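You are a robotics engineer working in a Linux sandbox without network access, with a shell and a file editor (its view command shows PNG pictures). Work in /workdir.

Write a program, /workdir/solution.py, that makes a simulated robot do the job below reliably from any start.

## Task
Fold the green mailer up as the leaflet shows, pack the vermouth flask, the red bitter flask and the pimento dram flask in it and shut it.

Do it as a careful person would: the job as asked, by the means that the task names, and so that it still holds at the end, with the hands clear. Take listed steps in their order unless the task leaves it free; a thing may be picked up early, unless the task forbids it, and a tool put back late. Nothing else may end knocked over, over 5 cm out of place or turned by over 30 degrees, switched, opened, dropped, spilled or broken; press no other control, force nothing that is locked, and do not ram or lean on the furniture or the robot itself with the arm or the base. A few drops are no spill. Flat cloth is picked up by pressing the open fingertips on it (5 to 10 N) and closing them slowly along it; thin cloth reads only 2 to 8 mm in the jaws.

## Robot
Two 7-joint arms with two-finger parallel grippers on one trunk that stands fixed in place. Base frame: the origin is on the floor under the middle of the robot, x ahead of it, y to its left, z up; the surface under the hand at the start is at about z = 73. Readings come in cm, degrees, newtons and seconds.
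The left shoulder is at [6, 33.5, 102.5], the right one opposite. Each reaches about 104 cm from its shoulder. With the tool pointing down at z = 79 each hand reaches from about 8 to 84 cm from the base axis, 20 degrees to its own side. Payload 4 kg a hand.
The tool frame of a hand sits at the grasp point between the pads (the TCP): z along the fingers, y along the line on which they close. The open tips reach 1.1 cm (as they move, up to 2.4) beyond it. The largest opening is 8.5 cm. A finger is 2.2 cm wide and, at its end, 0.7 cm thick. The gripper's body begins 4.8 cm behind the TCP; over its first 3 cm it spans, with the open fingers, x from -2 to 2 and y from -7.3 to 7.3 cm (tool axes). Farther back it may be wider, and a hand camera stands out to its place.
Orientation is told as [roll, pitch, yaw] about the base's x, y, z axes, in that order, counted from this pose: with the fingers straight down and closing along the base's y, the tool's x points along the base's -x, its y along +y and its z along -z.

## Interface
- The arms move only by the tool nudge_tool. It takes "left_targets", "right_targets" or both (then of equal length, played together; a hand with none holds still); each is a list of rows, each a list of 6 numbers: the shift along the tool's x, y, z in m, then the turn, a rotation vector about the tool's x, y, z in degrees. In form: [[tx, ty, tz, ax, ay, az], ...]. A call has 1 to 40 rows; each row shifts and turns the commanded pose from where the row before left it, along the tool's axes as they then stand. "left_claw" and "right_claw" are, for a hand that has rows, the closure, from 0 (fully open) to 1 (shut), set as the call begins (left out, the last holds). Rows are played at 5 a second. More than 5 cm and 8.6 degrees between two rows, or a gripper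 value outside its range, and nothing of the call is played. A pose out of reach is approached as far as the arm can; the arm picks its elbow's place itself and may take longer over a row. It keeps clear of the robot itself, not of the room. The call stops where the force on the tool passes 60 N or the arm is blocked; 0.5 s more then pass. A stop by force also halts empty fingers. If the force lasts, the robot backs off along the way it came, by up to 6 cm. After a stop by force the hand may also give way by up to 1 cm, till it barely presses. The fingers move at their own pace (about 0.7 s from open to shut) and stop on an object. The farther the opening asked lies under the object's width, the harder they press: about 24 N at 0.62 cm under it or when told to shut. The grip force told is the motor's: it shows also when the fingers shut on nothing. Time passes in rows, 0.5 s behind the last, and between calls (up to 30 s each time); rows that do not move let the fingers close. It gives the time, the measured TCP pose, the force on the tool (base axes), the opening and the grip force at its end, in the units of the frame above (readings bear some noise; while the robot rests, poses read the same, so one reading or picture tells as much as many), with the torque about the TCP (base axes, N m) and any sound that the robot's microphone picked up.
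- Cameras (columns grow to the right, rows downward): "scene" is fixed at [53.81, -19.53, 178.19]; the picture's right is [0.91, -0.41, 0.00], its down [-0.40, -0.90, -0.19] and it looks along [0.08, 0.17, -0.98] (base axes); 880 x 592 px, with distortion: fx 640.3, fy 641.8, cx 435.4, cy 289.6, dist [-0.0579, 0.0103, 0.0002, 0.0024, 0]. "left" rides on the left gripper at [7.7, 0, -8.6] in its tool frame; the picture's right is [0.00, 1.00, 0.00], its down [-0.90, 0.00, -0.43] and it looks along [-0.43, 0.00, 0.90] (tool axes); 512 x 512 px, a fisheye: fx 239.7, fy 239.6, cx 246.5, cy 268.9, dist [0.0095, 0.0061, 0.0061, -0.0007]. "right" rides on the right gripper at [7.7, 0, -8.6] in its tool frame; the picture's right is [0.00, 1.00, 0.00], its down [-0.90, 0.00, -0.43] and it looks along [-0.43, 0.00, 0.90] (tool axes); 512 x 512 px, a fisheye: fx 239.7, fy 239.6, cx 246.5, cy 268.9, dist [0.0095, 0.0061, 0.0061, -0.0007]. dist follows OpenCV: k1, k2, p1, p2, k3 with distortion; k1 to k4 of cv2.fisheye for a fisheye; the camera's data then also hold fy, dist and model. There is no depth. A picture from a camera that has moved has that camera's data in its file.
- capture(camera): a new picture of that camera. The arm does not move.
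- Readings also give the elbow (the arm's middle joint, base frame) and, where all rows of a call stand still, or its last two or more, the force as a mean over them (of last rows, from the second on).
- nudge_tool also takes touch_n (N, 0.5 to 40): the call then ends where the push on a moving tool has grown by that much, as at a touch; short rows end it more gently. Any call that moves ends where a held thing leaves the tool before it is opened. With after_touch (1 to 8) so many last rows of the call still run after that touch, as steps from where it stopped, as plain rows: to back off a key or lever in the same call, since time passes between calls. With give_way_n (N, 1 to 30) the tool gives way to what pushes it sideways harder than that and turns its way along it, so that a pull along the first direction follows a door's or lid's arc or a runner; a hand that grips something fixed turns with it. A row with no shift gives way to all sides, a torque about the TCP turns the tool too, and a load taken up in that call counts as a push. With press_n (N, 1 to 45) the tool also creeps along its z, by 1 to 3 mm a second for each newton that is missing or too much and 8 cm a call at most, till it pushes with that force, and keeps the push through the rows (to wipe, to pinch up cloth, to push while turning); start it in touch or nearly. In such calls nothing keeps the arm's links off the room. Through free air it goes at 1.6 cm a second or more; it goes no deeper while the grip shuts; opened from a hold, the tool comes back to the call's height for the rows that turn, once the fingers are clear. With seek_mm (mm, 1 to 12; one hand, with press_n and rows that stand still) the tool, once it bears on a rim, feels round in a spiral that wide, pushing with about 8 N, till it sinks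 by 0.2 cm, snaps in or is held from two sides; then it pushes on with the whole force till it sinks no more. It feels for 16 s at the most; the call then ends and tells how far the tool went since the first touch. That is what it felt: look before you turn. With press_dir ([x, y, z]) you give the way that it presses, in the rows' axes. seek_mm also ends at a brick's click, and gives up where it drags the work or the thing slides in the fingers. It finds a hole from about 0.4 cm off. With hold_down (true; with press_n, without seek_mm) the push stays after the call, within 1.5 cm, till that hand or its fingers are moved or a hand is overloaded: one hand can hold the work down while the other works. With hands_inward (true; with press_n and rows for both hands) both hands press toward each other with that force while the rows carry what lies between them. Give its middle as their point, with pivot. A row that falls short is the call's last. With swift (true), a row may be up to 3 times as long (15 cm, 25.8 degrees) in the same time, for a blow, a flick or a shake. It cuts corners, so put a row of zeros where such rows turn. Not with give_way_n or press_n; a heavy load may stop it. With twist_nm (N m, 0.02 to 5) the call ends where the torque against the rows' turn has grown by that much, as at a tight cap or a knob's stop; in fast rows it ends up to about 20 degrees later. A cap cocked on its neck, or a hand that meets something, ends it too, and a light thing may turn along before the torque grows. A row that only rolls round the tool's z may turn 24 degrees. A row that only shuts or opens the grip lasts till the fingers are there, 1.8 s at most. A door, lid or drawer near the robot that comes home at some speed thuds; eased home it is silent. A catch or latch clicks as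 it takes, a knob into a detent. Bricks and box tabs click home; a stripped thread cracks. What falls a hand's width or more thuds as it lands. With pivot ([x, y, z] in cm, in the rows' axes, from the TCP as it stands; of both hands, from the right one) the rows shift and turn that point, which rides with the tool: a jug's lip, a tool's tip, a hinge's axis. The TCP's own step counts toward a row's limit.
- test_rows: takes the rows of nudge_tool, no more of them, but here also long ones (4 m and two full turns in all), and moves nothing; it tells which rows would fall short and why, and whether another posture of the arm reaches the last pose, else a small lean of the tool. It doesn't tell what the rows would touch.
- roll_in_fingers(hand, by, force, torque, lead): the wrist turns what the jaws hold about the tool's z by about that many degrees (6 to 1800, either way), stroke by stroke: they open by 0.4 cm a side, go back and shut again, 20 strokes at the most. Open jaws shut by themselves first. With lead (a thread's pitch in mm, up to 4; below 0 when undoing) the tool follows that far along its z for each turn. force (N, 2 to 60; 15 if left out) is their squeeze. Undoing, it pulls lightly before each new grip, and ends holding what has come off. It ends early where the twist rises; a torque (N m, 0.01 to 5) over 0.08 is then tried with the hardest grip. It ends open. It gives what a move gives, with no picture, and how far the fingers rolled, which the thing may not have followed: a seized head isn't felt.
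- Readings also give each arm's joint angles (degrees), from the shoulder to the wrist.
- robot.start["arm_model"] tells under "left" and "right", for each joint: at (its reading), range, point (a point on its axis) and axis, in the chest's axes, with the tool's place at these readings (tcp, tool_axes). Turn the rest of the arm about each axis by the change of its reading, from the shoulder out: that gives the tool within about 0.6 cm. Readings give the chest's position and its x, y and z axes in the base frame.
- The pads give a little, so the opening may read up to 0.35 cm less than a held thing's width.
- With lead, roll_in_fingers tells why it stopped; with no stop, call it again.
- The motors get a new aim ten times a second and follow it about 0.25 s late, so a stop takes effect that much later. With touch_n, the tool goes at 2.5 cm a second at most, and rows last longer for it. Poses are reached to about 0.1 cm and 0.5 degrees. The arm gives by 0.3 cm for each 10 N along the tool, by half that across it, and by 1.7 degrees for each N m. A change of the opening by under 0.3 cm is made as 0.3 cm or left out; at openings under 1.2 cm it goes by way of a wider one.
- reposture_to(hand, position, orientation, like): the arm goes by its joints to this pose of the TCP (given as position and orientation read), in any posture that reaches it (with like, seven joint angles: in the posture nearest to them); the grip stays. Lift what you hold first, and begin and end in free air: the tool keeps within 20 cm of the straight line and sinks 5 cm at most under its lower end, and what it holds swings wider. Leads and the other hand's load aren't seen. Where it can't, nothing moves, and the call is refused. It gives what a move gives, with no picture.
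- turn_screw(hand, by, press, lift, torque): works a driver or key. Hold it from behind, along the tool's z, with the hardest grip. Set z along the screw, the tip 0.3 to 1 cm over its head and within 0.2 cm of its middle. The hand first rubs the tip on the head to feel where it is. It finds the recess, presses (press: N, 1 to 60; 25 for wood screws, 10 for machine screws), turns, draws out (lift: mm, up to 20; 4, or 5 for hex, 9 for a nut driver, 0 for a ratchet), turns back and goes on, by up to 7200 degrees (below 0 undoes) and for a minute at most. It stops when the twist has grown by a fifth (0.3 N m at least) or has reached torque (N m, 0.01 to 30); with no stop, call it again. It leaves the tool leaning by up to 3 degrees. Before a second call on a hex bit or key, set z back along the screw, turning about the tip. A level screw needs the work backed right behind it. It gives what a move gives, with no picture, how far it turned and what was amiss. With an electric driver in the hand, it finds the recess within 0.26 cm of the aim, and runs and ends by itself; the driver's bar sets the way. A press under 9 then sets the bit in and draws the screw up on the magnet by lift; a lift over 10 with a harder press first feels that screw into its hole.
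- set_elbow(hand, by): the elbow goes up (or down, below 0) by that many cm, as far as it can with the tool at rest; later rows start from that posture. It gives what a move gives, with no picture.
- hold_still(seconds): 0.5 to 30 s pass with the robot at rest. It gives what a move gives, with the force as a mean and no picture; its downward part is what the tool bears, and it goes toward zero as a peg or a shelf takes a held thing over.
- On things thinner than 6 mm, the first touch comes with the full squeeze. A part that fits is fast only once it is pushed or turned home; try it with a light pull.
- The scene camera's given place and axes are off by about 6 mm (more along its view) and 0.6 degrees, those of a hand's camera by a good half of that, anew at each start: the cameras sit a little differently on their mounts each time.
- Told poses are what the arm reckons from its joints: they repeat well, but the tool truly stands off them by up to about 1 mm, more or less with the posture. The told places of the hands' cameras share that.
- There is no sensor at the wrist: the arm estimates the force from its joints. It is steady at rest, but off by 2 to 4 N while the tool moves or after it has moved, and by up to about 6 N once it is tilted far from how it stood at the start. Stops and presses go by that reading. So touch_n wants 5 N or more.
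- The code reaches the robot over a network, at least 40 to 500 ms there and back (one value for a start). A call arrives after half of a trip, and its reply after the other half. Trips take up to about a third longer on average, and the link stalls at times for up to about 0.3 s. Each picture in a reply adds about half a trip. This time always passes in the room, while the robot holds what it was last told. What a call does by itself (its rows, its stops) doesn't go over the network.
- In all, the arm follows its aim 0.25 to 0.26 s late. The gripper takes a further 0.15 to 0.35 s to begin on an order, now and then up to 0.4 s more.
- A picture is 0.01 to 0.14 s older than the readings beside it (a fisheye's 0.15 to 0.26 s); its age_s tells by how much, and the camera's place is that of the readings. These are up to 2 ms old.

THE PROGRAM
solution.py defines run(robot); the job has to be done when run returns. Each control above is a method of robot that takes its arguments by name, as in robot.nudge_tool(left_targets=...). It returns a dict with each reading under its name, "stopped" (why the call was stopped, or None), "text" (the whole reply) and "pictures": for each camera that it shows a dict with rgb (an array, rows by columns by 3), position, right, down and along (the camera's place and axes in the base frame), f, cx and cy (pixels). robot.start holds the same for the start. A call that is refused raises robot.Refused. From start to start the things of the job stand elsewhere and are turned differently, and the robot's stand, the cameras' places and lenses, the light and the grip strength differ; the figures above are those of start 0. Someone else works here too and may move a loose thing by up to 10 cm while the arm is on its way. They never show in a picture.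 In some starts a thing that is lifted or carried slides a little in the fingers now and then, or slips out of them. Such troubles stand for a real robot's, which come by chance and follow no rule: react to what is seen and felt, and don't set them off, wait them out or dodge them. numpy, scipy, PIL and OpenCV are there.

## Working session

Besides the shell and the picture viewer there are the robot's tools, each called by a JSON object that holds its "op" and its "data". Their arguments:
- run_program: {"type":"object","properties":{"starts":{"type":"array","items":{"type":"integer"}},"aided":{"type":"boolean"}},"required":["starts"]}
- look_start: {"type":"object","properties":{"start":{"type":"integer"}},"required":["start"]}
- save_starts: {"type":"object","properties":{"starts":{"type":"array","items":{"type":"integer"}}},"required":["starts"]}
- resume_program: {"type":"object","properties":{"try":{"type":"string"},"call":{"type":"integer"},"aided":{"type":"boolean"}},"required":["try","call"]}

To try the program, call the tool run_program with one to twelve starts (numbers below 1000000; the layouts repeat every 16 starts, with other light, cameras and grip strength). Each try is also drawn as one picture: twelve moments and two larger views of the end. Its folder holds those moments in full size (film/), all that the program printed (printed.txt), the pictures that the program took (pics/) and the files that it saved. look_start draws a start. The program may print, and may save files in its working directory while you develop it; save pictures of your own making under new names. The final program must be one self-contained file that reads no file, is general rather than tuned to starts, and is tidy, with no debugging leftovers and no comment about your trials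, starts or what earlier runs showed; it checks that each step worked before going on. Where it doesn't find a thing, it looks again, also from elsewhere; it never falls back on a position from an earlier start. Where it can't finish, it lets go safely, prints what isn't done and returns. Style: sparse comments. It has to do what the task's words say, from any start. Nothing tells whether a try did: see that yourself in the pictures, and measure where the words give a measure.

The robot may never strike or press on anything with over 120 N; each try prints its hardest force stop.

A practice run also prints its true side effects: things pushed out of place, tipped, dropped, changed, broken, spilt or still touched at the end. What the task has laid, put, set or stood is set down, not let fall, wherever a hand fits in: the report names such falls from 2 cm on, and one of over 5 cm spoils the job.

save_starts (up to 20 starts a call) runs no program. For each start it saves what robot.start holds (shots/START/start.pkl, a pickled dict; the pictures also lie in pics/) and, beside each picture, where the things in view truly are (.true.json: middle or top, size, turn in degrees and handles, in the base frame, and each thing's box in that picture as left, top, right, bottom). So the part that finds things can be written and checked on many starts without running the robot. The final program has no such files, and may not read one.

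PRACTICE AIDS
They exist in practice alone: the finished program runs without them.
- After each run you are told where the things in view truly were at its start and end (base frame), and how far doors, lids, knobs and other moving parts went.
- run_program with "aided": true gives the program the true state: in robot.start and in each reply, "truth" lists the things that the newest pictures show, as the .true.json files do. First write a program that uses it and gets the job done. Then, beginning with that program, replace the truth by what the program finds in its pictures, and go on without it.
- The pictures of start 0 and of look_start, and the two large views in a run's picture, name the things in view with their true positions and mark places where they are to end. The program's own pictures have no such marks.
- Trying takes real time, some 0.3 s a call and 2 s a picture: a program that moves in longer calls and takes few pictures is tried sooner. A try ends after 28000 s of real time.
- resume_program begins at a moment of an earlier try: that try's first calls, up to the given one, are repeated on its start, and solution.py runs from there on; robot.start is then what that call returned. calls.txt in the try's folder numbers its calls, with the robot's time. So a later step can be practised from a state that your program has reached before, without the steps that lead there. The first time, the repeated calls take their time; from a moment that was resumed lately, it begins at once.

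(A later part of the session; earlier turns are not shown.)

```bash
cd /workdir; cat dev/p3_arms.py dev/p1_geom.py; cat dev/debug.py dev/build.py dev/x.py dev/x_base.py dev/show.sh
```

```text
# ---------------------------------------------------------------- the arms

JAWS = 8.5
SHOULDER = {s: np.array([6.0, -33.5 * s, 102.5]) for s in SIDE}

POSTURE = [-10, 25, -45, 85, 18, 78, 145]

# Upright hands in the mailer's frame, named by where the hand's camera sticks out.
CAM_FRONT = np.column_stack([-Y, -X, -Z])
CAM_BACK = rot(Z, 180) @ CAM_FRONT
CAM_IN = {s: rot(Z, -90 * s) @ CAM_FRONT for s in SIDE}


def lean(s, angle, turn):
    """The hand leaning out to its own side."""
    return rot(Y, s * angle) @ turn


def tip_depth(width):
    return math.sqrt(5.7**2 - (width / 2 - 0.6) ** 2) - 3.28


def tip(point, turn, width=0.0):
    """The pose that puts the middle between the fingertips at this point."""
    return np.asarray(point, float) - turn[:, 2] * tip_depth(width), turn


def shifted(pose, by):
    return pose[0] + by, pose[1]


def gap(a, b):
    return np.linalg.norm(a[0] - b[0]), np.linalg.norm(rotvec(a[1].T @ b[1]))


class Arms:
    """Moves the hands through poses given in the mailer's frame."""

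    def __init__(self, robot):
        self.robot, self.reply = robot, robot.start
        self.origin, self.turn = np.zeros(3), np.eye(3)
        self.aim = {s: self.measured(s) for s in SIDE}
        self.clicks = 0

    def reading(self, s, name):
        return self.reply[f"{SIDE[s]}_{name}"]

    def measured(self, s):
        turn = Rotation.from_euler("xyz", self.reading(s, "orientation"), degrees=True).as_matrix()
        return np.array(self.reading(s, "position"), float), turn @ np.diag([-1.0, 1.0, -1.0])

    def width(self, s):
        return self.reading(s, "gripper_width")

    def local(self, pose):
        return self.turn.T @ (pose[0] - self.origin), self.turn.T @ pose[1]

    def pose(self, s):
        return self.local(self.aim[s])

    def note(self, reply):
        self.reply = reply
        self.clicks += sum(line.count("click") for line in reply["text"].splitlines()
                           if line.startswith("heard"))
        return reply["stopped"] or ""

    def wait(self, seconds):
        self.note(self.robot.hold_still(seconds=seconds))

    def fill_in(self, s, path, step):
        poses, last = [], self.aim[s]
        for point, turn in path:
            goal = self.origin + self.turn @ point, self.turn @ turn
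            distance, angle = gap(last, goal)
            count = max(1, math.ceil(max(distance / step, angle / 8) - 1e-6))
            spin = np.radians(rotvec(last[1].T @ goal[1]))
            poses += [(last[0] + t * (goal[0] - last[0]), last[1] @ cv2.Rodrigues(t * spin)[0])
                      for t in np.arange(1, count + 1) / count]
            last = goal
        return poses

    def play(self, paths, widths, step=4.0, resumes=4, **options):
        """Plays a path for each hand together and gives why it was stopped, if it was."""
        poses = {s: self.fill_in(s, path, step) for s, path in paths.items()}
        count = max(len(p) for p in poses.values())
        poses = {s: p + p[-1:] * (count - len(p)) for s, p in poses.items()}
        options.update({SIDE[s] + "_claw": 1 - w / JAWS for s, w in widths.items() if w is not None})
        done = 0
        while done < count:
            part = {s: p[done:done + 40] for s, p in poses.items()}
            for s in part:
                options[SIDE[s] + "_targets"] = [
                    [*map(float, a[1].T @ (b[0] - a[0]) / 100), *map(float, rotvec(a[1].T @ b[1]))]
                    for a, b in zip([self.aim[s]] + part[s], part[s])]
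                self.aim[s] = part[s][-1]
            stopped = self.note(self.robot.nudge_tool(**options))
            if stopped or "press_n" in options:
                self.aim.update({s: self.measured(s) for s in part})
            if not stopped:
                done += 40
            elif "held thing left" in stopped and "press_n" not in options and resumes:
                # Card that springs off a finger is told as a lost load: go on from here.
                resumes -= 1
                misses = [[np.dot(gap(self.aim[s], pose), (1, 0.3)) for pose in part[s]] for s in part]
                done += int(np.argmin(np.sum(misses, axis=0)))
                if any(max(np.divide(gap(self.aim[s], poses[s][done]), (4.9, 8.5))) > 1 for s in part):
                    return stopped
            else:
                return stopped
        return ""

    def move_both(self, paths, width=None, **options):
        stopped = self.play(paths, dict.fromkeys(paths, width), **options)
        if stopped and "held thing left" not in stopped:
            raise Failed(f"a hand was {stopped}")

    def move(self, s, path, width=None, **options):
        self.move_both({s: path}, width, **options)

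    def settle(self, s):
        """In free air the hand stands where it is aimed; a press may have shifted that aim."""
        distance, angle = gap(self.aim[s], self.measured(s))
        if distance > 0.15 or angle > 0.7:
            self.aim[s] = self.measured(s)
        if distance > 2.5:
            raise Failed(f"the {SIDE[s]} hand fell short")

    def travel_both(self, paths, width=None):
        self.move_both(paths, width)
        for s in paths:
            self.settle(s)

    def travel(self, s, path, width=None):
        self.travel_both({s: path}, width)

    def reposture(self, s):
        """Brings the arm, high over the table, into the posture that all paths reckon with."""
        place = np.array([42.0, -26.0 * s, 108.0])
        self.play({s: [self.local((place, self.aim[s][1]))]}, {})
        try:
            self.note(self.robot.reposture_to(hand=SIDE[s], position=place.tolist(),
                                              orientation=[0, 0, 0], like=POSTURE))
        except self.robot.Refused as refusal:
            print(refusal)
        self.aim[s] = self.measured(s)

    def spin_to(self, s, pose, middle=60):
        """A path between upright poses that leaves the last joint within half a turn of middle."""
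        start = self.pose(s)
        change = (pose[1] @ start[1].T)[:2, 0]
        change = math.degrees(math.atan2(change[1], change[0]))
        here, there = (self.origin + self.turn @ p[0] - SHOULDER[s] for p in (start, pose))
        swing = math.degrees(math.atan2(there[1], there[0]) - math.atan2(here[1], here[0]))
        joint = self.reading(s, "joint angles")[6] + s * (change - swing)
        change -= s * 360 * round((joint - middle) / 360)
        return [(start[0] + t * (pose[0] - start[0]), rot(Z, t * change) @ start[1])
                for t in (0.2, 0.4, 0.6, 0.8)] + [pose]

    def press(self, s, pose, force, rows=5, **options):
        self.move(s, [pose] * rows, press_n=force, press_dir=[*map(float, -pose[1][2])], **options)

    def let_up(self, s):
        """Ends a press."""
        self.move(s, [shifted(self.pose(s), Z)])
        self.aim[s] = self.measured(s)


"""Folds the mailer blank into a box, packs the three flasks in it and shuts it.

Lengths are in cm and angles in degrees. The mailer's frame has its origin on the table under
the middle of the base panel, Y toward the lid and X to the right as seen from the front wall.
"""
import math

import cv2
import numpy as np
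from scipy.optimize import least_squares
from scipy.spatial.transform import Rotation

X, Y, Z = np.eye(3)
LEFT, RIGHT = -1, 1
SIDE = {LEFT: "left", RIGHT: "right"}
TABLE = 73.0
CARD = 0.3


class Failed(Exception):
    """A step did not work."""


def unit(v):
    return np.asarray(v, float) / np.linalg.norm(v)


def rot(axis, angle):
    return cv2.Rodrigues(unit(axis) * math.radians(angle))[0]


def rotvec(turn):
    return Rotation.from_matrix(turn).as_rotvec(degrees=True)


def wrap(angle):
    return (angle + 180) % 360 - 180


def cos_sin(angle):
    return math.cos(math.radians(angle)), math.sin(math.radians(angle))


# ---------------------------------------------------------------- the mailer

def mirrored(half):
    return half + [(-x, y) for x, y in reversed(half)]


def cutting_pattern():
    """Each panel's parent, a point on its crease, the way it extends and its corners."""
    panels = {
        "base": (None, None, None, mirrored([(9.8, -5.9), (9.8, 5.9)])),
        "front": ("base", (0, -5.9), -Y, mirrored(
            [(0, -10.2), (0.8, -10.55), (1.15, -11.35), (9.5, -11.35), (9.5, -5.9)])),
        "back": ("base", (0, 5.9), Y, mirrored([(9.5, 5.9), (9.5, 11.4)])),
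        "lid": ("back", (0, 11.4), Y, mirrored([(8.7, 11.4), (8.7, 22.85)])),
        "tuck": ("lid", (0, 22.85), Y, mirrored(
            [(8.15, 22.85), (8.15, 25.8), (7.85, 26.7), (7.2, 27.35), (6.2, 27.65)])),
    }
    ear = [(9.5, 6.25), (14.95, 6.25), (14.95, 9.55), (12.6, 10.95), (9.5, 11.15)]
    for s, side in SIDE.items():
        for name, parent, corners in (
            ("front ear", "front", [(x, -y) for x, y in ear]),
            ("back ear", "back", ear),
            ("outer", "base", [(9.8, -6), (15.35, -6), (15.35, 6), (9.8, 6)]),
            ("top", side + " outer", [(15.35, -5.6), (16, -5.6), (16, 5.6), (15.35, 5.6)]),
            ("inner", side + " top", [(16, -5.55), (21.35, -5.25), (21.35, 5.25), (16, 5.55)]),
            ("wing", "lid", [(8.7, 11.65), (9.8, 12.05), (10.8, 12.85), (11.7, 13.85),
                             (13.2, 16.4), (13.25, 20.55), (8.7, 22.15)]),
        ):
            corners = [(s * x, y) for x, y in corners]
            panels[f"{side} {name}"] = (parent, corners[0], s * X, corners)
    return panels


def rim_points(corners, step=0.7):
    """Points all round a panel, anticlockwise."""
    ring = np.array(corners, float)
    if cv2.contourArea(ring.astype(np.float32), oriented=True) < 0:
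        ring = ring[::-1]
    points = np.vstack([np.linspace(a, b, math.ceil(np.linalg.norm(b - a) / step), endpoint=False)
                        for a, b in zip(ring, np.roll(ring, -1, axis=0))])
    return np.column_stack([points, np.full(len(points), CARD / 2)])


PANELS = cutting_pattern()
RIMS = {name: rim_points(panel[3]) for name, panel in PANELS.items()}
RIM_ENDS = np.cumsum([len(rim) for rim in RIMS.values()])
FLAT = {name: 0.0 for name in PANELS if name != "base"}


def frame_of(state):
    return np.array([state["x"], state["y"], TABLE]), rot(Z, state["yaw"])


def rims_of(state):
    """Rim points and their panels' normals in the base frame, for a pose and crease angles."""
    poses = {"base": frame_of(state)}
    for name in FLAT:
        parent, crease, way, _ = PANELS[name]
        shift, turn = poses[parent]
        crease = np.array([*crease, CARD / 2])
        fold = rot((way[1], -way[0], 0), state[name])
        poses[name] = shift + turn @ (crease - fold @ crease), turn @ fold
    points = np.vstack([RIMS[n] @ poses[n][1].T + poses[n][0] for n in PANELS])
    normals = np.repeat([poses[n][1][:, 2] for n in PANELS], np.diff(RIM_ENDS, prepend=0), axis=0)
    return points, normals




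# ================= DEV ONLY
import pickle, sys, traceback
SHORT={'front':'F','back':'B','lid':'L','tuck':'T'}
TRUE={'front':'front wall','back':'back wall','lid':'lid','tuck':'tuck flap'}
for _s in ('left','right'):
    for _a,_b,_c in (('front ear','front ear','fe'),('back ear','back ear','be'),('outer','outer wall','o'),('top','wall top','t'),('inner','inner wall','i'),('wing','lid wing','w')):
        SHORT[f'{_s} {_a}']=_s[0]+_c;TRUE[f'{_s} {_a}']=f'{_s} {_b}'
class Dev:
    def __init__(s,robot):
        s.time=0;s.r=robot;s.start=robot.start;s.Refused=robot.Refused;s.n=N0;s.log=open('log.txt','w');s.T={};s.seen={};s.shown={};s.job=None;s.upd(robot.start);s.pics=[];s.looks=open('looks.pkl','wb')
    def upd(s,r):
        t={x['name']:x for x in r.get('truth',[])};s.T.update(t);s.seen.update(t)
    def P(s,*a): print(*a,file=s.log,flush=True)
    def angles(s,T): return {k:T['green mailer '+v]['now'] for k,v in TRUE.items() if 'green mailer '+v in T}
    def changes(s):
        o=[]
        for k,v in s.angles(s.T).items():
            if abs(v-s.shown.get(k,0))>=2.5: s.shown[k]=v;o.append('%s=%.0f'%(SHORT[k],v))
        for k,t in s.T.items():
            if k=='green mailer' or 'flask' in k:
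                v=np.array([*t['centre'],t['yaw'],t.get('tilt',0)],float)
                if k not in s.shown or np.max(np.abs(v-s.shown[k])/(.35,.35,.5,2,4))>1:
                    s.shown[k]=v;o.append('%s(%.1f,%.1f,%.1f y%.0f t%.0f)'%(k[0].upper() if 'flask' in k else 'box',*v))
        return ' '.join(o)
    def __getattr__(s,name):
        def call(**k):
            r=getattr(s.r,name)(**k);s.n+=1;s.upd(r)
            f=sys._getframe(1)
            while f and (f.f_locals.get('self').__class__.__name__=='Arms' or f.f_code.co_name in('view','views','haul','<listcomp>','<lambda>','rest')): f=f.f_back
            o='%d %s:%d'%(s.n,f.f_code.co_name,f.f_lineno)
            if name=='capture':
                s.pics.append((k['camera'],s.n));c=s.changes()
                if c: s.P(o,'cap',c)
                return r
            a=s.job.arms
            for h in ('left','right'):
                if h+'_targets' in k:
                    o+=' %s %.1f,%.1f,%.1f f%.0f,%.0f,%.0f w%.1f'%(h[0],*(a.turn.T@(r[h+'_position']-a.origin)),*(a.turn.T@r[h+'_ft_force']),r[h+'_gripper_width'])
                    if r[h+'_grasp_force']>12 and r[h+'_gripper_width']>0.2: o+=' g%.0f'%r[h+'_grasp_force']
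            ex=[l for l in r['text'].split('\n') if not l.startswith(('left_','right_','time','chest','left joints','right joints','stopped'))]
            st=r['stopped'] or ''
            st='TOUCH' if 'as much as was asked' in st else 'LEFT' if 'held thing left' in st else 'STOP '+st if st else ''
            if any('reach' in l for l in ex) or name=='reposture_to': ex=[[round(x) for x in r[h+'_joint angles']] for h in('left','right')]+ex
            s.P(o,'|',s.changes(),st,*ex);s.time=r['time']
            return r
        return call
    def report(s,tag,*extra):
        j=s.job;m=s.seen.get('green mailer');o='## %s n=%d t=%.0f sup %.2f'%(tag,s.n,s.time,getattr(j,'support',0))
        if m and j.box: o+=' err %.2f,%.2f,%.1f'%(j.box['x']-m['centre'][0],j.box['y']-m['centre'][1],wrap(j.box['yaw']-m['yaw']))
        A=s.angles(s.seen)
        if j.box: o+=' '+' '.join('%s %.0f/%s'%(SHORT[k],j.box[k],'%.0f'%A[k] if k in A else '?') for k in SHORT if (abs(j.box[k]-A[k])>4 if k in A else False) or any(k in g for g in extra))
        s.P(o)
        pickle.dump(dict(tag=tag,n=s.n,pics=s.pics,truth=s.seen,guesses=extra,box=j.box,site=j.site,mounts=dict(j.mounts),flasks=dict(j.flasks),table=j.table,aim=dict(j.arms.aim)),s.looks);s.looks.flush()
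        s.pics=[];s.seen={}
def _wrap(name):
    f=getattr(Job,name)
    def g(self,*a):
        self.robot.seen={} if name!='survey' else self.robot.seen
        try: return f(self,*a)
        finally: self.robot.report(name,*a)
    setattr(Job,name,g)
for _n in ('look','survey','calibrate'): _wrap(_n)
def run(robot):
    global print
    d=Dev(robot);job=d.job=Job(d);_p=print
    def print(*a,**k):
        if k: _p(*a,**k)
        else: _p('>>',*a,file=d.log,flush=True)
    if STATE:
        st=pickle.loads(STATE);job.mounts.update(st['mounts']);job.site=st['site'];job.flasks=st['flasks'];job.table=st['table'];job.adopt(st['box']);job.seen=[]
    try:
        if CUSTOM: CUSTOM(job)
        for i,step in list(enumerate(job.steps()))[FIRST:LAST]:
            d.P('==== step',i,'from call',d.n,*[[round(x) for x in job.arms.reading(h,'joint angles')] for h in(-1,1)]);step()
            if i==0: d.P('site',job.site)
        d.P('==== END at',d.n)
    except Exception as e:
        d.P('==== FAILED',repr(e),traceback.format_exc()[-700:] if not isinstance(e,Failed) else '')
        try: job.withdraw()
        except Exception as e: d.P(repr(e))
#!/usr/bin/env python3
# build.py [final] | [first last] [run_dir call] [custom.py]
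import sys,pickle,glob
a=sys.argv[1:];D='/workdir/dev/'
src=''.join(open(D+f).read() for f in ('p1_geom.py','p2_vision.py','p3_arms.py','p4_job.py'))
if a[:1]!=['final']:
    first,last=(int(a[0]),int(a[1])) if a else (0,99);state=None;n0=0;custom='CUSTOM=None\n'
    if len(a)>3:
        n0=int(a[3]);f=open(glob.glob('/workdir/runs/'+a[2]+'*')[0]+'/looks.pkl','rb');L=[]
        try:
            while True: L.append(pickle.load(f))
        except EOFError: pass
        st=[l for l in L if l['n']<=n0][-1];st.pop('truth');state=pickle.dumps(st)
    if len(a)>4: custom=open(D+a[4]).read()
    src+=open(D+'debug.py').read()+f'FIRST,LAST,N0={first},{last},{n0}\nSTATE={state!r}\n'+custom
open('/workdir/solution.py','w').write(src);compile(src,'solution.py','exec');print(len(src.split('\n')),'lines')
import sys
D='/workdir/dev/'
src=''.join(open(D+f).read() for f in ('p1_geom.py','p3_arms.py','x_base.py'))+sys.stdin.read()
compile(src,'s','exec');open('/workdir/solution.py','w').write(src)

TRUE={'F':'front wall','B':'back wall','L':'lid','T':'tuck flap','lw':'left lid wing','rw':'right lid wing','lt':'left wall top','rt':'right wall top','lo':'left outer wall','ro':'right outer wall'}
class G(Arms):
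    def __init__(s,robot):
        super().__init__(robot);s.log=open('log.txt','w');s.T={};s.note(robot.start);s.cap('scene');s.frame()
    def frame(s):
        m=s.box();s.origin,s.turn=np.array([*m['centre'][:2],TABLE]),rot(Z,m['yaw'])
    def box(s):
        w=s.T.get('green mailer front wall')
        if not w: return s.T['green mailer']
        a=-np.array(w['axis']);return dict(centre=np.array(w['pivot'])+5.9*np.cross(Z,a),yaw=math.degrees(math.atan2(a[1],a[0])))
    def P(s,*a): print(*a,file=s.log,flush=True)
    def note(s,r):
        s.T.update({x['name']:x for x in r.get('truth',[])});return super().note(r)
    def cap(s,c):
        r=s.robot.capture(camera=c);s.T.update({x['name']:x for x in r.get('truth',[])})
    def say(s,tag,hands=(1,)):
        r=s.reply;o='%s t=%.1f'%(tag,r['time'])
        for h in hands: o+=' %s %.1f,%.1f,%.1f f%.0f,%.0f,%.0f w%.1f'%(SIDE[h][0],*s.local(s.measured(h))[0],*(s.turn.T@s.reading(h,'ft_force')),s.width(h))
        m=s.box();R=rot(Z,m['yaw'])
        o+=' | box %.1f,%.1f y%.0f '%(*(s.turn.T@(np.array(m['centre'])-s.origin))[:2],m['yaw'])+' '.join('%s=%g'%(k,s.T['green mailer '+v]['now']) for k,v in list(TRUE.items())[:6] if 'green mailer '+v in s.T)
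        for k,t in s.T.items():
            if 'flask' in k:
                p=R.T@(np.array(t['centre'])-m['centre'])
                if abs(p[0])<9: o+=' %s%.1f,%.1f'%(k[0].upper(),*p[:2])
        s.P(o,(r.get('stopped') or '')[:30],*[l for l in r['text'].split('\n') if l.startswith('heard')])
    def lift(s,h=1):
        p=s.local(s.measured(h))
        for z in (1.5,3,9):
            s.move(h,[shifted(p,z*Z)]);s.say('up%g'%z)
        s.wait(2);s.cap('scene');s.say('end')
#!/bin/bash
# usage: show.sh RUN [grep -E pattern] [tail n]
cd /workdir
for d in runs/$1*; do echo "--- $d"; grep -E "${2:-.}" $d/log.txt | tail -${3:-400} | cut -c1-${W:-190}; done
```

```bash
cd /workdir; awk '/==== step 5/,/NONE/' runs/042_start5/log.txt | cut -c1-260 | head -90
```

```text
==== step 5 from call 141 [-87, 83, -109, 112, 42, 72, 159] [-40, 42, -80, 130, 44, 10, 121]
142 pin_base:792 l -5.4,-2.0,14.9 f0,1,-2 w0.0 |  
143 pin:778 l -3.4,-1.1,3.3 f1,1,-1 w0.0 |  
144 pin:779 l -3.5,-1.0,2.9 f-3,0,34 w0.0 |  
## look n=147 t=365 sup 0.97 err -0.21,-0.07,-0.6 rfe 91/97
148 lift_side:1195 r 23.0,0.1,16.4 f-1,-1,2 w5.7 |  
149 lift_edge:1067 r 23.6,0.0,4.0 f-0,1,1 w5.7 |  
150 lift_edge:1068 r 23.0,0.1,2.0 f-0,0,3 w5.7 |  
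151 lift_edge:1083 r 16.0,0.1,11.2 f2,1,2 w5.7 | ro=57 rt=9 ri=8 
152 lift_edge:1086 r 25.4,0.1,3.9 f-1,1,-0 w5.7 | ro=25 rt=1 ri=1 
153 raise_side:1187 r 24.8,0.0,3.6 f1,-1,3 w0.0 |  
154 raise_side:1188 r 12.0,0.2,11.3 f1,-0,-1 w0.0 | ro=85 rt=6 ri=6 
155 lift_side:1198 |  
156 lift_side:1199 r 19.5,-2.7,22.7 f0,0,-1 w0.0 | ro=45 
157 unpin:787 l -3.5,-1.0,2.9 f-1,1,9 w0.0 |  
158 unpin:788 l -23.8,-0.3,22.3 f2,2,-2 w0.0 | rt=1 ri=1 
## look n=161 t=397 sup 0.98 err -0.21,-0.06,-0.6 rfe 91/97 ro 46/45
162 pin_ears:1207 l -13.0,-1.9,14.0 f0,0,-0 w8.5 |  
163 pin_ears:1209 l -9.6,0.1,8.5 f0,2,3 w8.5 |  
164 pin_ears:1210 l -9.6,0.2,6.8 f-1,2,8 w8.7 | F=72 B=69 
165 pin_ears:1212 l -9.4,0.1,6.9 f0,1,6 w6.9 | F=84 B=82 lfe=96 lbe=96 
166 pin_ears:1212 l -9.0,0.2,7.0 f2,0,5 w5.2 | F=90 B=87 L=-2 lfe=101 lbe=99 
167 pin_ears:1209 l -9.6,0.1,9.4 f3,1,-0 w5.1 | F=78 B=78 lfe=92 lbe=92 
168 pin_ears:1210 l -9.6,0.1,6.7 f1,3,7 w8.6 |  
169 pin_ears:1212 l -9.4,0.2,7.1 f-0,1,6 w6.5 | F=90 B=88 lfe=95 lbe=94 
170 pin_ears:1212 l -9.1,0.1,7.2 f-2,-1,11 w5.2 | B=91 L=-8 lbe=98 
171 pin_ears:1213 l -9.1,0.1,7.2 f-2,-3,20 w5.2 |  
## look n=174 t=419 sup 0.96 err -0.14,-0.04,-0.6 F 91/92 B 90/91 lfe 90/96 lbe 92/98
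175 raise_side:1187 r 23.7,0.1,6.0 f-1,-1,1 w0.0 |  
176 raise_side:1188 r 14.2,0.1,11.2 f3,-0,-1 w0.0 | ro=76 
177 roll_side:1225 r 13.5,0.1,9.6 f3,0,-1 w5.2 | ro=86 rt=4 
178 roll_side:1233 r 8.6,0.1,6.9 f2,1,4 w5.3 | ro=90 rt=66 ri=20 
179 roll_side:1234 r 9.7,0.1,7.6 f-1,2,2 w3.1 | ro=86 rt=73 ri=14 
180 roll_side:1235 r 8.7,0.1,6.7 f1,1,5 w3.1 | rt=98 ri=20 
181 snap_tabs:1240 r 8.9,0.0,3.5 f-3,-0,1 w3.1 | rfe=90 rbe=90 ri=62 
182 snap_tabs:1242 r 9.5,0.1,4.1 f-1,0,-2 w0.9 g33 | ro=90 rt=69 ri=111 
183 snap_tabs:1245 r 9.5,0.1,4.0 f5,-3,16 w0.9 g33 |  
184 snap_tabs:1245 r 9.5,0.1,4.0 f9,-7,29 w0.9 g33 |  
185 snap_tabs:1245 r 9.5,0.1,3.9 f10,-7,37 w0.9 g33 |  
186 snap_tabs:1247 r 9.3,0.1,3.7 f2,1,2 w1.7 | lbe=93 LEFT
187 snap_tabs:1247 r 9.2,0.0,3.6 f2,1,2 w1.7 |  
188 snap_tabs:1242 r 9.5,-0.0,4.1 f-1,2,-5 w0.9 g33 |  
189 snap_tabs:1245 r 9.6,-0.0,3.6 f5,-2,12 w0.9 g33 |  
190 snap_tabs:1245 r 9.6,-0.0,3.6 f8,-4,24 w0.9 g32 |  
191 snap_tabs:1245 r 9.6,-0.0,3.6 f11,-6,34 w0.9 g33 |  
192 snap_tabs:1247 r 9.2,-0.1,3.6 f1,1,1 w1.7 |  
193 snap_tabs:1242 r 9.5,-0.0,4.1 f-2,3,-3 w0.9 g33 |  
194 snap_tabs:1245 r 9.5,0.0,3.6 f2,-1,14 w0.9 g33 |  
195 snap_tabs:1245 r 9.5,0.0,3.6 f6,-3,24 w0.9 g33 |  
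196 snap_tabs:1245 r 9.5,0.0,3.6 f8,-5,34 w0.9 g33 |  
197 snap_tabs:1247 r 9.3,-0.0,3.6 f0,0,1 w1.7 |  
198 snap_tabs:1250 r 8.1,-0.1,3.5 f1,0,2 w4.5 |  
199 snap_tabs:1251 r 8.1,-0.0,11.6 f-1,2,0 w4.5 | ri=95 
200 snap_tabs:1252 r 9.5,-0.0,8.7 f0,1,2 w0.0 | ri=89 
201 snap_tabs:1253 r 9.4,0.0,8.2 f8,-6,35 w0.0 | rt=77 ri=79 
202 snap_tabs:1254 | lfe=93 ri=76 
203 snap_tabs:1255 r 9.4,-0.0,8.3 f3,-2,17 w0.0 | ri=70 
204 finish_side:1266 r 19.5,-2.8,21.8 f-0,-0,-1 w0.0 | rt=53 
205 unpin:787 l -9.2,0.0,6.1 f3,1,6 w5.5 | F=85 B=85 L=-1 
206 unpin:788 l -12.6,-1.1,12.8 f3,2,-0 w5.1 | F=78 B=78 lfe=90 lbe=90 LEFT
207 unpin:788 l -23.8,-0.3,22.6 f1,1,-2 w5.1 | ro=51 ri=64 
## look n=210 t=479 sup 0.97 err -0.02,-0.02,-0.3 B 78/? rbe 96/90 ro 51/51 rt 55/52 ri 45/64
211 pin_ears:1207 l -12.9,-1.9,14.1 f2,2,2 w8.5 |  
212 pin_ears:1209 l -9.5,0.1,8.6 f0,1,4 w8.5 |  
213 pin_ears:1210 l -9.6,0.1,6.8 f1,2,4 w8.5 |  
214 pin_ears:1212 l -9.4,0.2,7.1 f2,2,6 w6.6 | F=88 B=87 lfe=94 lbe=94 
215 pin_ears:1212 l -9.1,0.3,7.3 f0,1,9 w5.0 | F=91 B=91 L=-8 lbe=98 
216 pin_ears:1209 l -9.6,0.1,9.6 f0,1,0 w5.3 | F=78 B=78 L=-1 lbe=92 
217 pin_ears:1210 l -9.5,0.2,6.8 f2,2,5 w8.5 |  
218 pin_ears:1212 l -9.4,0.2,7.1 f0,1,6 w6.8 | F=87 B=86 lbe=96 
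219 pin_ears:1212 l -9.0,0.3,7.3 f-1,2,8 w4.9 | F=89 B=92 L=-10 lfe=97 lbe=100 
220 pin_ears:1213 l -9.0,0.4,7.0 f0,2,20 w5.4 | F=92 
## look n=223 t=500 sup 0.97 err -0.07,-0.00,-0.4 F 91/92 B 91/92 lfe 90/96 lbe 92/100
224 roll_side:1230 r 23.7,-0.0,9.1 f2,-0,2 w5.2 |  
225 roll_side:1231 r 10.5,-0.0,7.7 f6,-1,1 w5.2 | ro=85 rt=50 
226 roll_side:1233 r 8.6,0.0,6.8 f4,1,3 w5.2 |  
227 roll_side:1234 r 9.7,-0.0,7.4 f3,0,-1 w3.1 |  
228 roll_side:1235 r 8.6,0.0,6.5 f4,2,3 w3.2 | ro=88 rt=54 ri=74 
229 snap_tabs:1240 r 8.9,-0.1,3.5 f-1,0,0 w3.1 | rt=70 ri=91 
230 snap_tabs:1242 r 9.4,0.0,4.0 f-2,0,-3 w0.9 g33 | ro=90 ri=111 
231 snap_tabs:1245 r 9.4,0.0,3.8 f3,-4,13 w0.9 g33 |  
232 snap_tabs:1245 r 9.4,0.0,3.8 f6,-6,25 w0.9 g33 |  
233 snap_tabs:1245 r 9.4,0.0,3.8 f8,-7,34 w0.9 g33 |  
234 snap_tabs:1247 r 9.2,0.0,3.7 f-0,0,-0 w1.7 | ri=102 
235 snap_tabs:1242 r 9.4,-0.1,4.1 f-5,1,-5 w0.9 g33 | ri=112 
236 snap_tabs:1245 r 9.5,-0.0,3.7 f4,-6,14 w0.9 g33 |  
237 snap_tabs:1245 r 9.5,-0.0,3.7 f7,-8,26 w0.9 g33 |  
238 snap_tabs:1245 r 9.5,-0.0,3.7 f10,-10,35 w0.9 g32 |  
239 snap_tabs:1247 r 9.2,-0.0,3.6 f-1,-1,2 w1.7 | ri=102 
240 snap_tabs:1242 r 9.4,-0.0,4.1 f-2,1,-4 w0.9 g33 | ri=112 
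```

```bash
cd /workdir; for d in runs/042_start3 runs/042_start6 runs/042_start7 runs/042_start9 runs/042_start10 runs/041_start0 runs/041_start8 runs/034_start0 runs/034_start2 runs/034_start14 runs/033_start1; do echo "--- $d"; awk '/==== step 5/,/NONE/' $d/log.txt | awk '/pin_ears/{p=1} p{print} /snap_tabs/{c++; if(c>=4) exit}' | grep -v raise_side | tail -14 | cut -c1-130; done
```

```text
--- runs/042_start3
204 pin_ears:1210 l -9.6,0.3,6.7 f-1,-2,2 w8.6 |  
205 pin_ears:1212 l -9.4,0.2,7.1 f-2,-3,5 w6.9 | F=86 B=85 
206 pin_ears:1212 l -9.0,0.3,7.3 f-2,-1,4 w5.0 | F=90 B=90 L=-7 lfe=97 lbe=97 
207 pin_ears:1213 l -9.0,0.5,6.9 f-3,-1,20 w5.3 | L=-11 
## look n=210 t=423 sup 0.96 err -0.04,-0.09,-0.1 F 89/91 B 89/92 lfe 87/97 lbe 92/97
213 roll_side:1225 r 13.5,-0.0,9.5 f0,-1,1 w5.2 | ro=86 rt=4 
214 roll_side:1233 r 8.6,0.0,6.8 f-0,-2,5 w5.2 | ro=90 rt=43 ri=48 
215 roll_side:1234 r 9.8,-0.0,7.5 f-1,0,4 w3.1 | ro=88 rt=45 
216 roll_side:1235 r 9.0,0.0,6.9 f-0,1,6 w3.0 | rt=68 ri=50 LEFT
217 roll_side:1235 r 8.7,0.1,6.5 f2,-2,7 w3.0 | rt=76 
218 snap_tabs:1240 r 8.9,-0.0,3.4 f-3,-1,1 w3.0 | rfe=90 rbe=90 ri=86 
219 snap_tabs:1242 r 9.5,0.0,3.9 f-4,1,-2 w0.9 g31 | rt=69 ri=111 
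220 snap_tabs:1245 r 9.5,0.0,3.6 f3,-3,13 w0.9 g31 |  
221 snap_tabs:1245 r 9.5,0.0,3.6 f5,-5,24 w0.9 g30 |  
--- runs/042_start6
180 pin_ears:1209 l -9.7,0.2,9.6 f0,-1,-0 w5.1 | F=78 B=78 lfe=91 lbe=91 
181 pin_ears:1210 l -9.5,0.1,6.7 f-1,-2,3 w8.6 |  
182 pin_ears:1212 l -9.4,0.2,7.1 f-1,-0,6 w6.8 | F=88 B=86 lfe=95 lbe=94 
183 pin_ears:1212 l -9.1,0.1,7.2 f-2,-3,8 w5.2 | F=92 B=90 L=-6 lfe=99 lbe=98 
184 pin_ears:1213 l -9.1,0.1,7.2 f-3,-4,20 w5.4 |  
## look n=187 t=366 sup 0.94 err -0.03,-0.07,0.5 F 91/92 B 89/90 lfe 89/99 lbe 92/99
190 roll_side:1225 r 13.3,0.0,9.5 f3,0,2 w5.2 | ro=87 rt=4 
191 roll_side:1233 r 8.5,0.1,6.9 f0,3,1 w5.3 | ro=90 rt=67 ri=17 
192 roll_side:1234 r 9.6,0.1,7.5 f1,2,1 w3.2 | rt=71 ri=11 
193 roll_side:1235 r 8.7,0.1,6.9 f2,2,5 w3.2 | rt=74 ri=45 
194 snap_tabs:1240 r 8.7,0.0,3.5 f-2,2,-2 w3.1 | ri=84 
195 snap_tabs:1242 r 9.5,0.1,4.1 f4,1,-4 w0.9 g26 | rfe=90 rbe=90 rt=69 ri=111 
196 snap_tabs:1245 r 9.6,0.1,3.9 f7,-1,13 w0.9 g26 |  
197 snap_tabs:1245 r 9.5,0.1,3.9 f9,-4,22 w0.9 g26 |  
--- runs/042_start7
192 pin_ears:1210 l -9.7,0.2,6.7 f-1,-1,5 w8.6 |  
193 pin_ears:1212 l -9.4,0.2,7.1 f-1,-1,8 w6.6 | F=88 B=86 lfe=94 lbe=97 
194 pin_ears:1212 l -9.2,0.3,7.2 f-3,-0,8 w5.2 | F=92 B=92 L=-10 lbe=101 
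195 pin_ears:1213 l -9.2,0.4,7.1 f-4,-1,19 w5.2 |  
## look n=198 t=410 sup 0.97 err 0.09,0.01,0.5 F 91/92 B 91/92 lfe 90/96 lbe 94/102
201 roll_side:1225 r 13.4,-0.0,9.5 f3,-0,0 w5.2 | ro=87 rt=4 
202 roll_side:1233 r 8.6,0.0,6.8 f-0,-0,3 w5.2 | ro=90 rt=67 ri=20 
203 roll_side:1234 r 9.8,-0.0,7.4 f2,-1,1 w3.0 | rt=74 ri=16 LEFT
204 roll_side:1234 r 9.9,-0.0,7.4 f3,-1,1 w3.0 |  
205 roll_side:1235 r 8.8,0.0,7.0 f9,-4,11 w2.9 | ri=48 
206 snap_tabs:1240 r 8.5,0.1,3.7 f1,-1,2 w3.2 | rt=70 ri=82 LEFT
207 snap_tabs:1240 r 8.9,-0.0,3.5 f-1,-2,2 w2.9 | ri=88 
208 snap_tabs:1242 r 9.5,0.1,4.1 f-1,-0,-3 w0.9 g34 | lfe=96 rfe=90 rbe=90 ri=112 
209 snap_tabs:1245 r 9.6,0.0,3.8 f4,-3,13 w0.9 g34 |  
--- runs/042_start9
203 pin_ears:1209 l -9.6,0.1,9.6 f1,1,-1 w5.1 | F=77 B=78 lfe=90 lbe=91 
204 pin_ears:1210 l -9.6,0.2,6.8 f1,1,4 w8.6 |  
205 pin_ears:1212 l -9.4,0.1,7.1 f1,-0,4 w6.8 | F=86 B=85 
206 pin_ears:1212 l -9.1,0.3,7.2 f1,2,6 w5.2 | F=91 B=90 L=-7 lfe=94 lbe=96 
207 pin_ears:1213 l -9.1,0.3,7.1 f-2,-0,19 w5.3 |  
## look n=210 t=411 sup 0.96 err -0.15,-0.04,0.3 F 91/92 B 90/91 lbe 92/96
213 roll_side:1225 r 13.4,-0.1,9.4 f1,1,-2 w5.2 | ro=87 rt=4 
214 roll_side:1233 r 8.5,-0.1,6.7 f2,0,2 w5.2 | ro=90 rt=66 ri=23 
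215 roll_side:1234 r 9.6,-0.1,7.3 f1,-0,0 w3.2 | rt=74 ri=16 
216 roll_side:1235 r 8.6,-0.1,6.5 f2,1,3 w3.1 | rt=85 ri=38 
217 snap_tabs:1240 r 8.7,-0.2,3.3 f-3,0,-2 w3.1 | rt=98 ri=59 
218 snap_tabs:1242 r 9.5,-0.1,4.0 f1,2,-2 w0.9 g44 | rfe=90 rbe=90 rt=70 ri=111 
219 snap_tabs:1245 r 9.5,-0.1,3.7 f7,-3,12 w0.9 g44 |  
220 snap_tabs:1245 r 9.5,-0.1,3.7 f10,-5,24 w0.9 g44 |  
--- runs/042_start10
187 pin_ears:1209 l -9.6,0.0,9.6 f-0,-2,0 w5.1 | F=78 B=77 lfe=90 lbe=92 
188 pin_ears:1210 l -9.5,0.1,6.7 f0,-0,5 w8.6 |  
189 pin_ears:1212 l -9.4,0.2,7.0 f0,-2,6 w6.9 | F=86 B=85 
190 pin_ears:1212 l -9.1,0.2,7.2 f-1,0,6 w5.2 | F=91 B=90 L=-7 lbe=98 
191 pin_ears:1213 l -9.1,0.2,7.0 f-2,-3,20 w5.2 | L=-10 lfe=93 
## look n=194 t=364 sup 0.95 err 0.01,-0.10,0.4 F 90/92 B 90/92 lbe 93/98
197 roll_side:1225 r 13.4,0.1,9.5 f3,-1,-2 w5.2 | ro=86 rt=4 
198 roll_side:1233 r 8.6,0.1,6.8 f2,-3,3 w5.2 | ro=90 rt=66 ri=20 
199 roll_side:1234 r 9.7,0.1,7.4 f-0,-1,4 w3.1 | ro=87 rt=74 ri=15 
200 roll_side:1235 r 8.7,0.2,6.7 f1,-2,4 w3.0 | rt=85 ri=37 
201 snap_tabs:1240 r 8.7,0.1,3.4 f-2,-2,-1 w3.0 | ro=90 rt=98 ri=59 
202 snap_tabs:1242 r 9.6,0.1,4.2 f2,-0,-2 w0.9 g37 | rfe=90 rbe=90 rt=70 ri=110 
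203 snap_tabs:1245 r 9.6,0.1,4.0 f2,0,-0 w0.9 g37 |  LEFT
204 snap_tabs:1245 r 9.6,0.1,4.0 f10,-4,20 w0.9 g37 |  
--- runs/041_start0
192 pin_ears:1212 l -9.4,0.3,7.1 f-1,-2,5 w6.8 | F=87 B=84 lbe=95 
193 pin_ears:1212 l -9.2,0.5,7.3 f-1,1,6 w5.3 | F=84 B=90 L=-8 lbe=100 
194 pin_ears:1213 l -9.1,0.6,7.1 f-3,-3,19 w5.3 | F=87 
## look n=197 t=378 sup 0.94 err 0.03,-0.06,-0.9 F 85/87 B 87/90 L -4/-9 lbe 93/100
200 roll_side:1225 r 13.4,0.0,9.5 f0,-1,1 w5.2 | ro=86 rt=4 
201 roll_side:1233 r 8.6,-0.0,6.8 f-1,0,2 w5.2 | ro=90 rt=74 ri=12 
202 roll_side:1235 l -9.1,0.5,7.2 f-2,-0,10 w5.3 |  
203 roll_side:1236 l -9.2,0.4,7.3 f-2,-0,7 w5.3 |  
204 roll_side:1237 r 9.7,0.0,7.5 f-1,1,3 w3.0 | rt=77 ri=8 
205 roll_side:1238 r 8.6,0.0,6.8 f3,1,6 w3.0 | ri=44 
206 snap_tabs:1243 r 8.8,0.0,3.5 f-2,1,-0 w3.0 | lfe=90 rfe=89 rbe=90 rt=87 ri=72 
207 snap_tabs:1245 r 9.4,-0.0,4.1 f-1,0,-3 w0.9 g24 | rt=69 ri=111 
208 snap_tabs:1248 r 9.4,0.0,3.7 f4,-3,12 w0.9 g24 |  
209 snap_tabs:1248 r 9.4,0.0,3.7 f7,-6,23 w0.9 g24 |  
--- runs/041_start8
203 pin_ears:1212 l -9.3,0.1,7.1 f0,0,5 w6.8 | F=84 B=84 
204 pin_ears:1212 l -9.0,0.2,7.3 f0,1,4 w5.1 | F=90 B=90 L=-7 lbe=97 
205 pin_ears:1213 l -9.0,0.3,7.1 f-2,-1,20 w5.3 | F=92 L=-11 
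## look n=208 t=405 sup 0.93 err 0.06,0.00,0.3 F 91/92 B 91/92
211 roll_side:1225 r 13.5,-0.0,9.5 f2,1,1 w5.2 | ro=86 rt=4 
212 roll_side:1233 r 8.6,0.1,6.9 f1,0,4 w5.2 | ro=90 rt=57 ri=30 
213 roll_side:1235 l -9.0,0.3,7.2 f-0,2,11 w5.2 |  
214 roll_side:1236 l -9.0,0.1,7.3 f0,3,4 w5.1 |  
215 roll_side:1237 r 9.8,0.0,7.4 f2,0,3 w3.2 | ro=87 rt=65 ri=27 
216 roll_side:1238 r 8.7,0.0,6.6 f0,-0,5 w3.1 | ro=90 rt=95 
217 snap_tabs:1243 r 8.9,0.1,3.5 f-2,3,1 w3.1 | B=87 rfe=89 rbe=89 rt=98 ri=56 box(43.0,13.6,73.1 y-89 t0) 
218 snap_tabs:1245 r 9.6,0.0,4.2 f2,-0,-1 w0.9 g36 | rt=72 ri=108 
219 snap_tabs:1248 r 9.5,0.1,4.0 f6,-4,21 w0.9 g36 |  
220 snap_tabs:1248 r 9.5,0.1,4.0 f10,-7,32 w0.9 g36 |  
--- runs/034_start0
368 roll_side:1238 l -9.6,-0.1,3.8 f-4,-7,19 w1.0 g24 |  
369 roll_side:1238 l -9.6,-0.1,3.8 f-5,-10,28 w1.0 g23 |  
370 roll_side:1240 l -9.3,-0.1,3.8 f-0,0,-1 w1.8 | lt=88 
371 roll_side:1243 l -9.6,-0.2,3.7 f-1,0,0 w2.6 |  
372 roll_side:1244 l -9.5,-0.1,11.7 f-1,-1,0 w2.6 |  
373 roll_side:1245 l -9.4,0.0,8.8 f-1,-1,0 w0.0 |  
374 roll_side:1246 l -9.3,0.1,8.1 f-4,-9,34 w0.0 | lt=94 li=86 
375 roll_side:1247 |  
376 roll_side:1248 l -9.3,0.1,8.2 f-3,-5,17 w0.0 |  
377 roll_side:1249 l -21.9,-2.7,21.8 f-0,0,-1 w0.0 |  
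378 unpin:787 r 3.4,-0.8,2.9 f3,-2,17 w0.0 |  
379 unpin:788 r 21.7,-2.2,21.8 f-0,-0,0 w0.0 |  
## look n=382 t=666 sup 0.97 err 0.14,-0.00,-0.3 B 88/? lbe 94/90 lo 91/90 lt 55/93 li 45/87
==== FAILED Failed('could not roll the left wall in') 
--- runs/034_start2
481 shut_lid:1333 r 2.0,-4.6,11.6 f2,-1,-2 w4.5 |  
482 shut_lid:1333 r 2.0,-4.1,11.9 f2,-1,0 w3.0 | T=110 
483 shut_lid:1334 r 2.0,-5.3,9.5 f2,-0,-1 w3.1 | L=71 
484 shut_lid:1335 r 2.0,-5.9,8.8 f2,0,-1 w5.0 | T=102 
485 shut_lid:1336 r 1.9,-4.5,10.1 f3,3,8 w5.2 | L=75 
486 shut_lid:1337 r 1.5,-3.3,10.8 f0,0,21 w0.0 | box(49.6,13.6,73.1 y-95 t0) V(51.0,19.5,74.4 y-94 t0) R(49.8,8.0,74.4 y-96 t0) P(
487 shut_lid:1338 r 1.5,-3.3,10.7 f6,-2,36 w0.0 |  
488 shut_lid:1339 r 1.6,-3.3,10.6 f9,-4,46 w0.0 | lw=100 
489 shut_lid:1340 | lw=103 V(51.0,19.1,74.4 y-94 t0) 
490 shut_lid:1341 r 1.6,-3.3,10.5 f4,-2,29 w0.0 |  
491 shut_lid:1342 r 1.8,-3.5,14.7 f2,-0,-1 w0.0 | L=56 lw=98 box(49.2,13.3,73.1 y-95 t0) V(50.6,18.7,74.4 y-93 t0) LEFT
492 shut_lid:1342 r 22.8,-4.0,22.6 f0,-1,-3 w0.0 |  
## look n=495 t=875 sup 0.96 err 0.22,0.15,0.2 L 59/56
==== FAILED Failed('could not shut the lid') 
--- runs/034_start14
592 shut_lid:1334 r 2.0,-5.2,9.5 f-4,3,-0 w3.2 | L=71 
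593 shut_lid:1335 r 1.9,-5.8,8.8 f-4,2,-0 w5.0 | T=103 
594 shut_lid:1336 r 2.0,-4.9,9.5 f-1,1,2 w5.0 | L=82 
595 shut_lid:1337 r 2.0,-3.5,9.2 f-1,3,-2 w0.0 |  
596 shut_lid:1338 r 1.9,-3.5,8.1 f-1,2,-1 w0.0 | L=89 
597 shut_lid:1339 r 1.9,-3.5,7.6 f13,-8,45 w0.0 | L=92 
598 shut_lid:1340 |  
599 shut_lid:1341 r 1.9,-3.5,7.6 f7,-5,30 w0.0 |  
600 shut_lid:1342 r 21.6,-7.1,20.8 f-1,3,-1 w0.0 | L=57 
## look n=603 t=1263 sup 0.90 err -0.04,0.08,0.0 L 61/57 li 90/85 rw 91/97
==== FAILED Failed('could not shut the lid') 
604 withdraw:749 r 25.7,-8.9,25.9 f-1,2,-0 w0.0 |  
605 withdraw:753 r 25.7,-8.9,25.9 f-1,2,-0 w0.0 |  
606 withdraw:756 r 21.6,-7.4,22.7 f-3,1,1 w0.0 |  
--- runs/033_start1
223 roll_side:1143 r 9.4,0.1,3.7 f9,-9,34 w0.9 g34 | ro=90 
224 roll_side:1145 r 9.2,0.1,3.5 f1,-1,-0 w1.7 | ri=102 
225 roll_side:1148 r 9.4,0.0,3.6 f-0,-0,0 w2.6 |  
226 roll_side:1149 r 9.4,-0.0,11.5 f-0,1,-0 w2.6 |  
227 roll_side:1150 r 9.4,0.0,9.0 f-1,-1,1 w0.0 |  
228 roll_side:1151 r 9.3,0.0,8.2 f6,-5,34 w0.0 | rt=94 ri=87  heard: click, click
229 roll_side:1152 |  
230 roll_side:1153 r 9.3,0.0,8.2 f1,-1,16 w0.0 |  
231 roll_side:1154 r 23.6,-3.1,21.8 f-1,1,-0 w0.0 | L=-4 
232 unpin:757 l -8.5,0.0,6.3 f-1,2,5 w4.3 | B=89 lfe=99 lbe=96 
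233 unpin:758 l -19.9,-1.2,22.4 f-3,1,-3 w4.0 | lfe=91 lbe=92 
236 look:628 cap L=-1
## look n=236 t=464 sup 0.97 err 0.05,-0.04,0.6 F 79/? B 88/? lfe 76/91 ro 89/90 rt 62/93 ri 44/?
==== FAILED Failed('could not roll the right wall in') 
```

```bash
cd /workdir; grep -n "def pin_ears" -A75 dev/p4_job.v034 | cut -c1-170
```

```text
650:    def pin_ears(self, s):
651-        """Pressing the ears of one end down pulls the front and back walls upright."""
652-        turn = CAM_IN[s]
653-        self.arms.travel(s, [tip((13 * s, -2, 13), turn, JAWS), tip((9.6 * s, 0, 8), turn, JAWS)], JAWS)
654-        self.arms.move(s, [tip((9.6 * s, 0, 5.7), turn, JAWS)])
655-        for width, x, z in ((7, 9.4, 5.5), (5.5, 9.1, 5.2), (4, 8.8, 4.7)):
656-            self.arms.move(s, [tip((x * s, 0, z), turn, width)] * 2, width)
657-        self.arms.press(s, self.arms.pose(s), 25, hold_down=True)
658-        if self.look({"front": 91, "back": 91}) > 1.2 or min(self.box["front"], self.box["back"]) < 84:
659-            raise Failed("the walls are not held upright")
660-
661-    def roll_side(self, s, attempt):
662-        """Rolls the side wall over the ears and snaps its tabs into the base."""
663-        arms, first = self.arms, -s not in self.rolled()
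664-        if first:
665-            self.pin_ears(-s)
666-        else:
667-            self.pin_base(-s)
668-        start = max(self.box[SIDE[s] + " outer"] - 12, 18)
669-        stages = [(15, 48, 4.8), (30, 41, 4.8), (45, 35, 4.8), (70, 33, 4.2), (90, 27, 4.2)]
670-        if self.box[SIDE[s] + " inner"] < 20:
671-            self.raise_side(s, start, 80)
672-            behind = jaws_rolling(s, 0, 55, 4.6)
673-            arms.move(s, [shifted(behind, 2.2 * s * X)] * 3 + [behind], 5.2)
674-        else:
675-            # A wall that has sprung back is bent already: the outer finger stands it up again.
676-            path = [jaws_at_wall(s, 58, 5.2, 4.4 * sin, 9.95 + 4.4 * cos)
677-                    for cos, sin in map(cos_sin, np.linspace(min(start, 45), 90, 6))]
678-            arms.travel(s, [shifted(path[0], 10 * s * X + 3 * Z)], 5.2)
679-            arms.move(s, path)
680-            stages = stages[3:]
681-        arms.move(s, [jaws_rolling(s, *stage) for stage in stages])
682-        if first:
683-            arms.move(-s, [shifted(arms.pose(-s), 0.6 * Z)])
684-            arms.move(-s, [shifted(arms.local(arms.measured(-s)), 1.1 * Z)])
685-        arms.move(s, [jaws_rolling(s, 92, 27, 2.3, 3.1)], 3.1)
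686-        arms.move(s, [jaws_rolling(s, 115, 18, 2.5, 3.1), jaws_at_wall(s, 5, 3.1, 4)])
687-        arms.move(s, [jaws_at_wall(s, 0, 3.1, z) for z in (2.6, 0.9, 0.9)] + [jaws_at_wall(s, 0, 2, 1.1)])
688-        clicks = arms.clicks
689-        for _ in range(3):
690-            arms.move(s, [jaws_at_wall(s, 0, w, z)
691-                          for w, z in ((1.6, 1.3), (1.2, 1.5), *[(0.95, 1.8)] * 3)], 0)
692-            for z in (0.6, 0, -0.5):
693-                if arms.clicks > clicks or arms.play({s: [jaws_at_wall(s, 0, 0.95, z)] * 2}, {}):
694-                    break
695-            arms.move(s, [jaws_at_wall(s, 0, 1.4, 1.2)] * 3, 1.7)
696-            if arms.clicks > clicks:
697-                break
698-        arms.move(s, [jaws_at_wall(s, 0, 0.95, 1.2)] * 2, 2.6)
699-        arms.travel(s, [shifted(arms.pose(s), 8 * Z)])
700-        arms.travel(s, [tip((9.45 * s, 0, z), CAM_FRONT) for z in (9, 8, 7.5, 6.4)], 0)
701-        arms.press(s, tip((9.45 * s, 0, 6), CAM_FRONT), 35)
702-        arms.wait(3)
703-        arms.let_up(s)
704-        self.rest(s, shifted(arms.pose(s), 4 * Z))
705-        self.unpin(-s, np.array([-6 * s, -2, 12]))
706-
707-    # ------------------------------------------------------------ shutting
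708-
709-    def pin_wall(self, s):
710-        turn = lean(s, 42, CAM_FRONT)
711-        self.arms.travel(s, [tip((16 * s, -5, 13), turn)]
712-                         + [tip((9 * s, -2.5, z), turn) for z in (8.5, 6.8)], 0)
713-        self.arms.press(s, tip((9 * s, -2.5, 6.4), turn), 22, hold_down=True)
714-        self.check_still()
715-
716-    def unpin_wall(self, s):
717-        self.unpin(s, np.array([10 * s, -2, 6]))
718-
719-    def fold_wing(self, s, attempt):
720-        turn, crease = lean(s, 70, CAM_FRONT), np.array([8.95 * s, 5.9, 10.3])
721-        self.pin_wall(-s)
722-        entry = self.sweep(s, turn, crease, -1, 3.6, [-35])[0]
723-        self.arms.travel(s, [tip((19 * s, 0, 12), turn), shifted(entry, 5 * s * X + Z), entry], 0)
724-        path = self.sweep(s, turn, crease, -1, 3.6, np.linspace(-15, 162, 14))
725-        self.arms.move(s, [shifted(pose, y * Y) for pose, y in zip(path, np.linspace(-0.3, 0.7, 14))])
```

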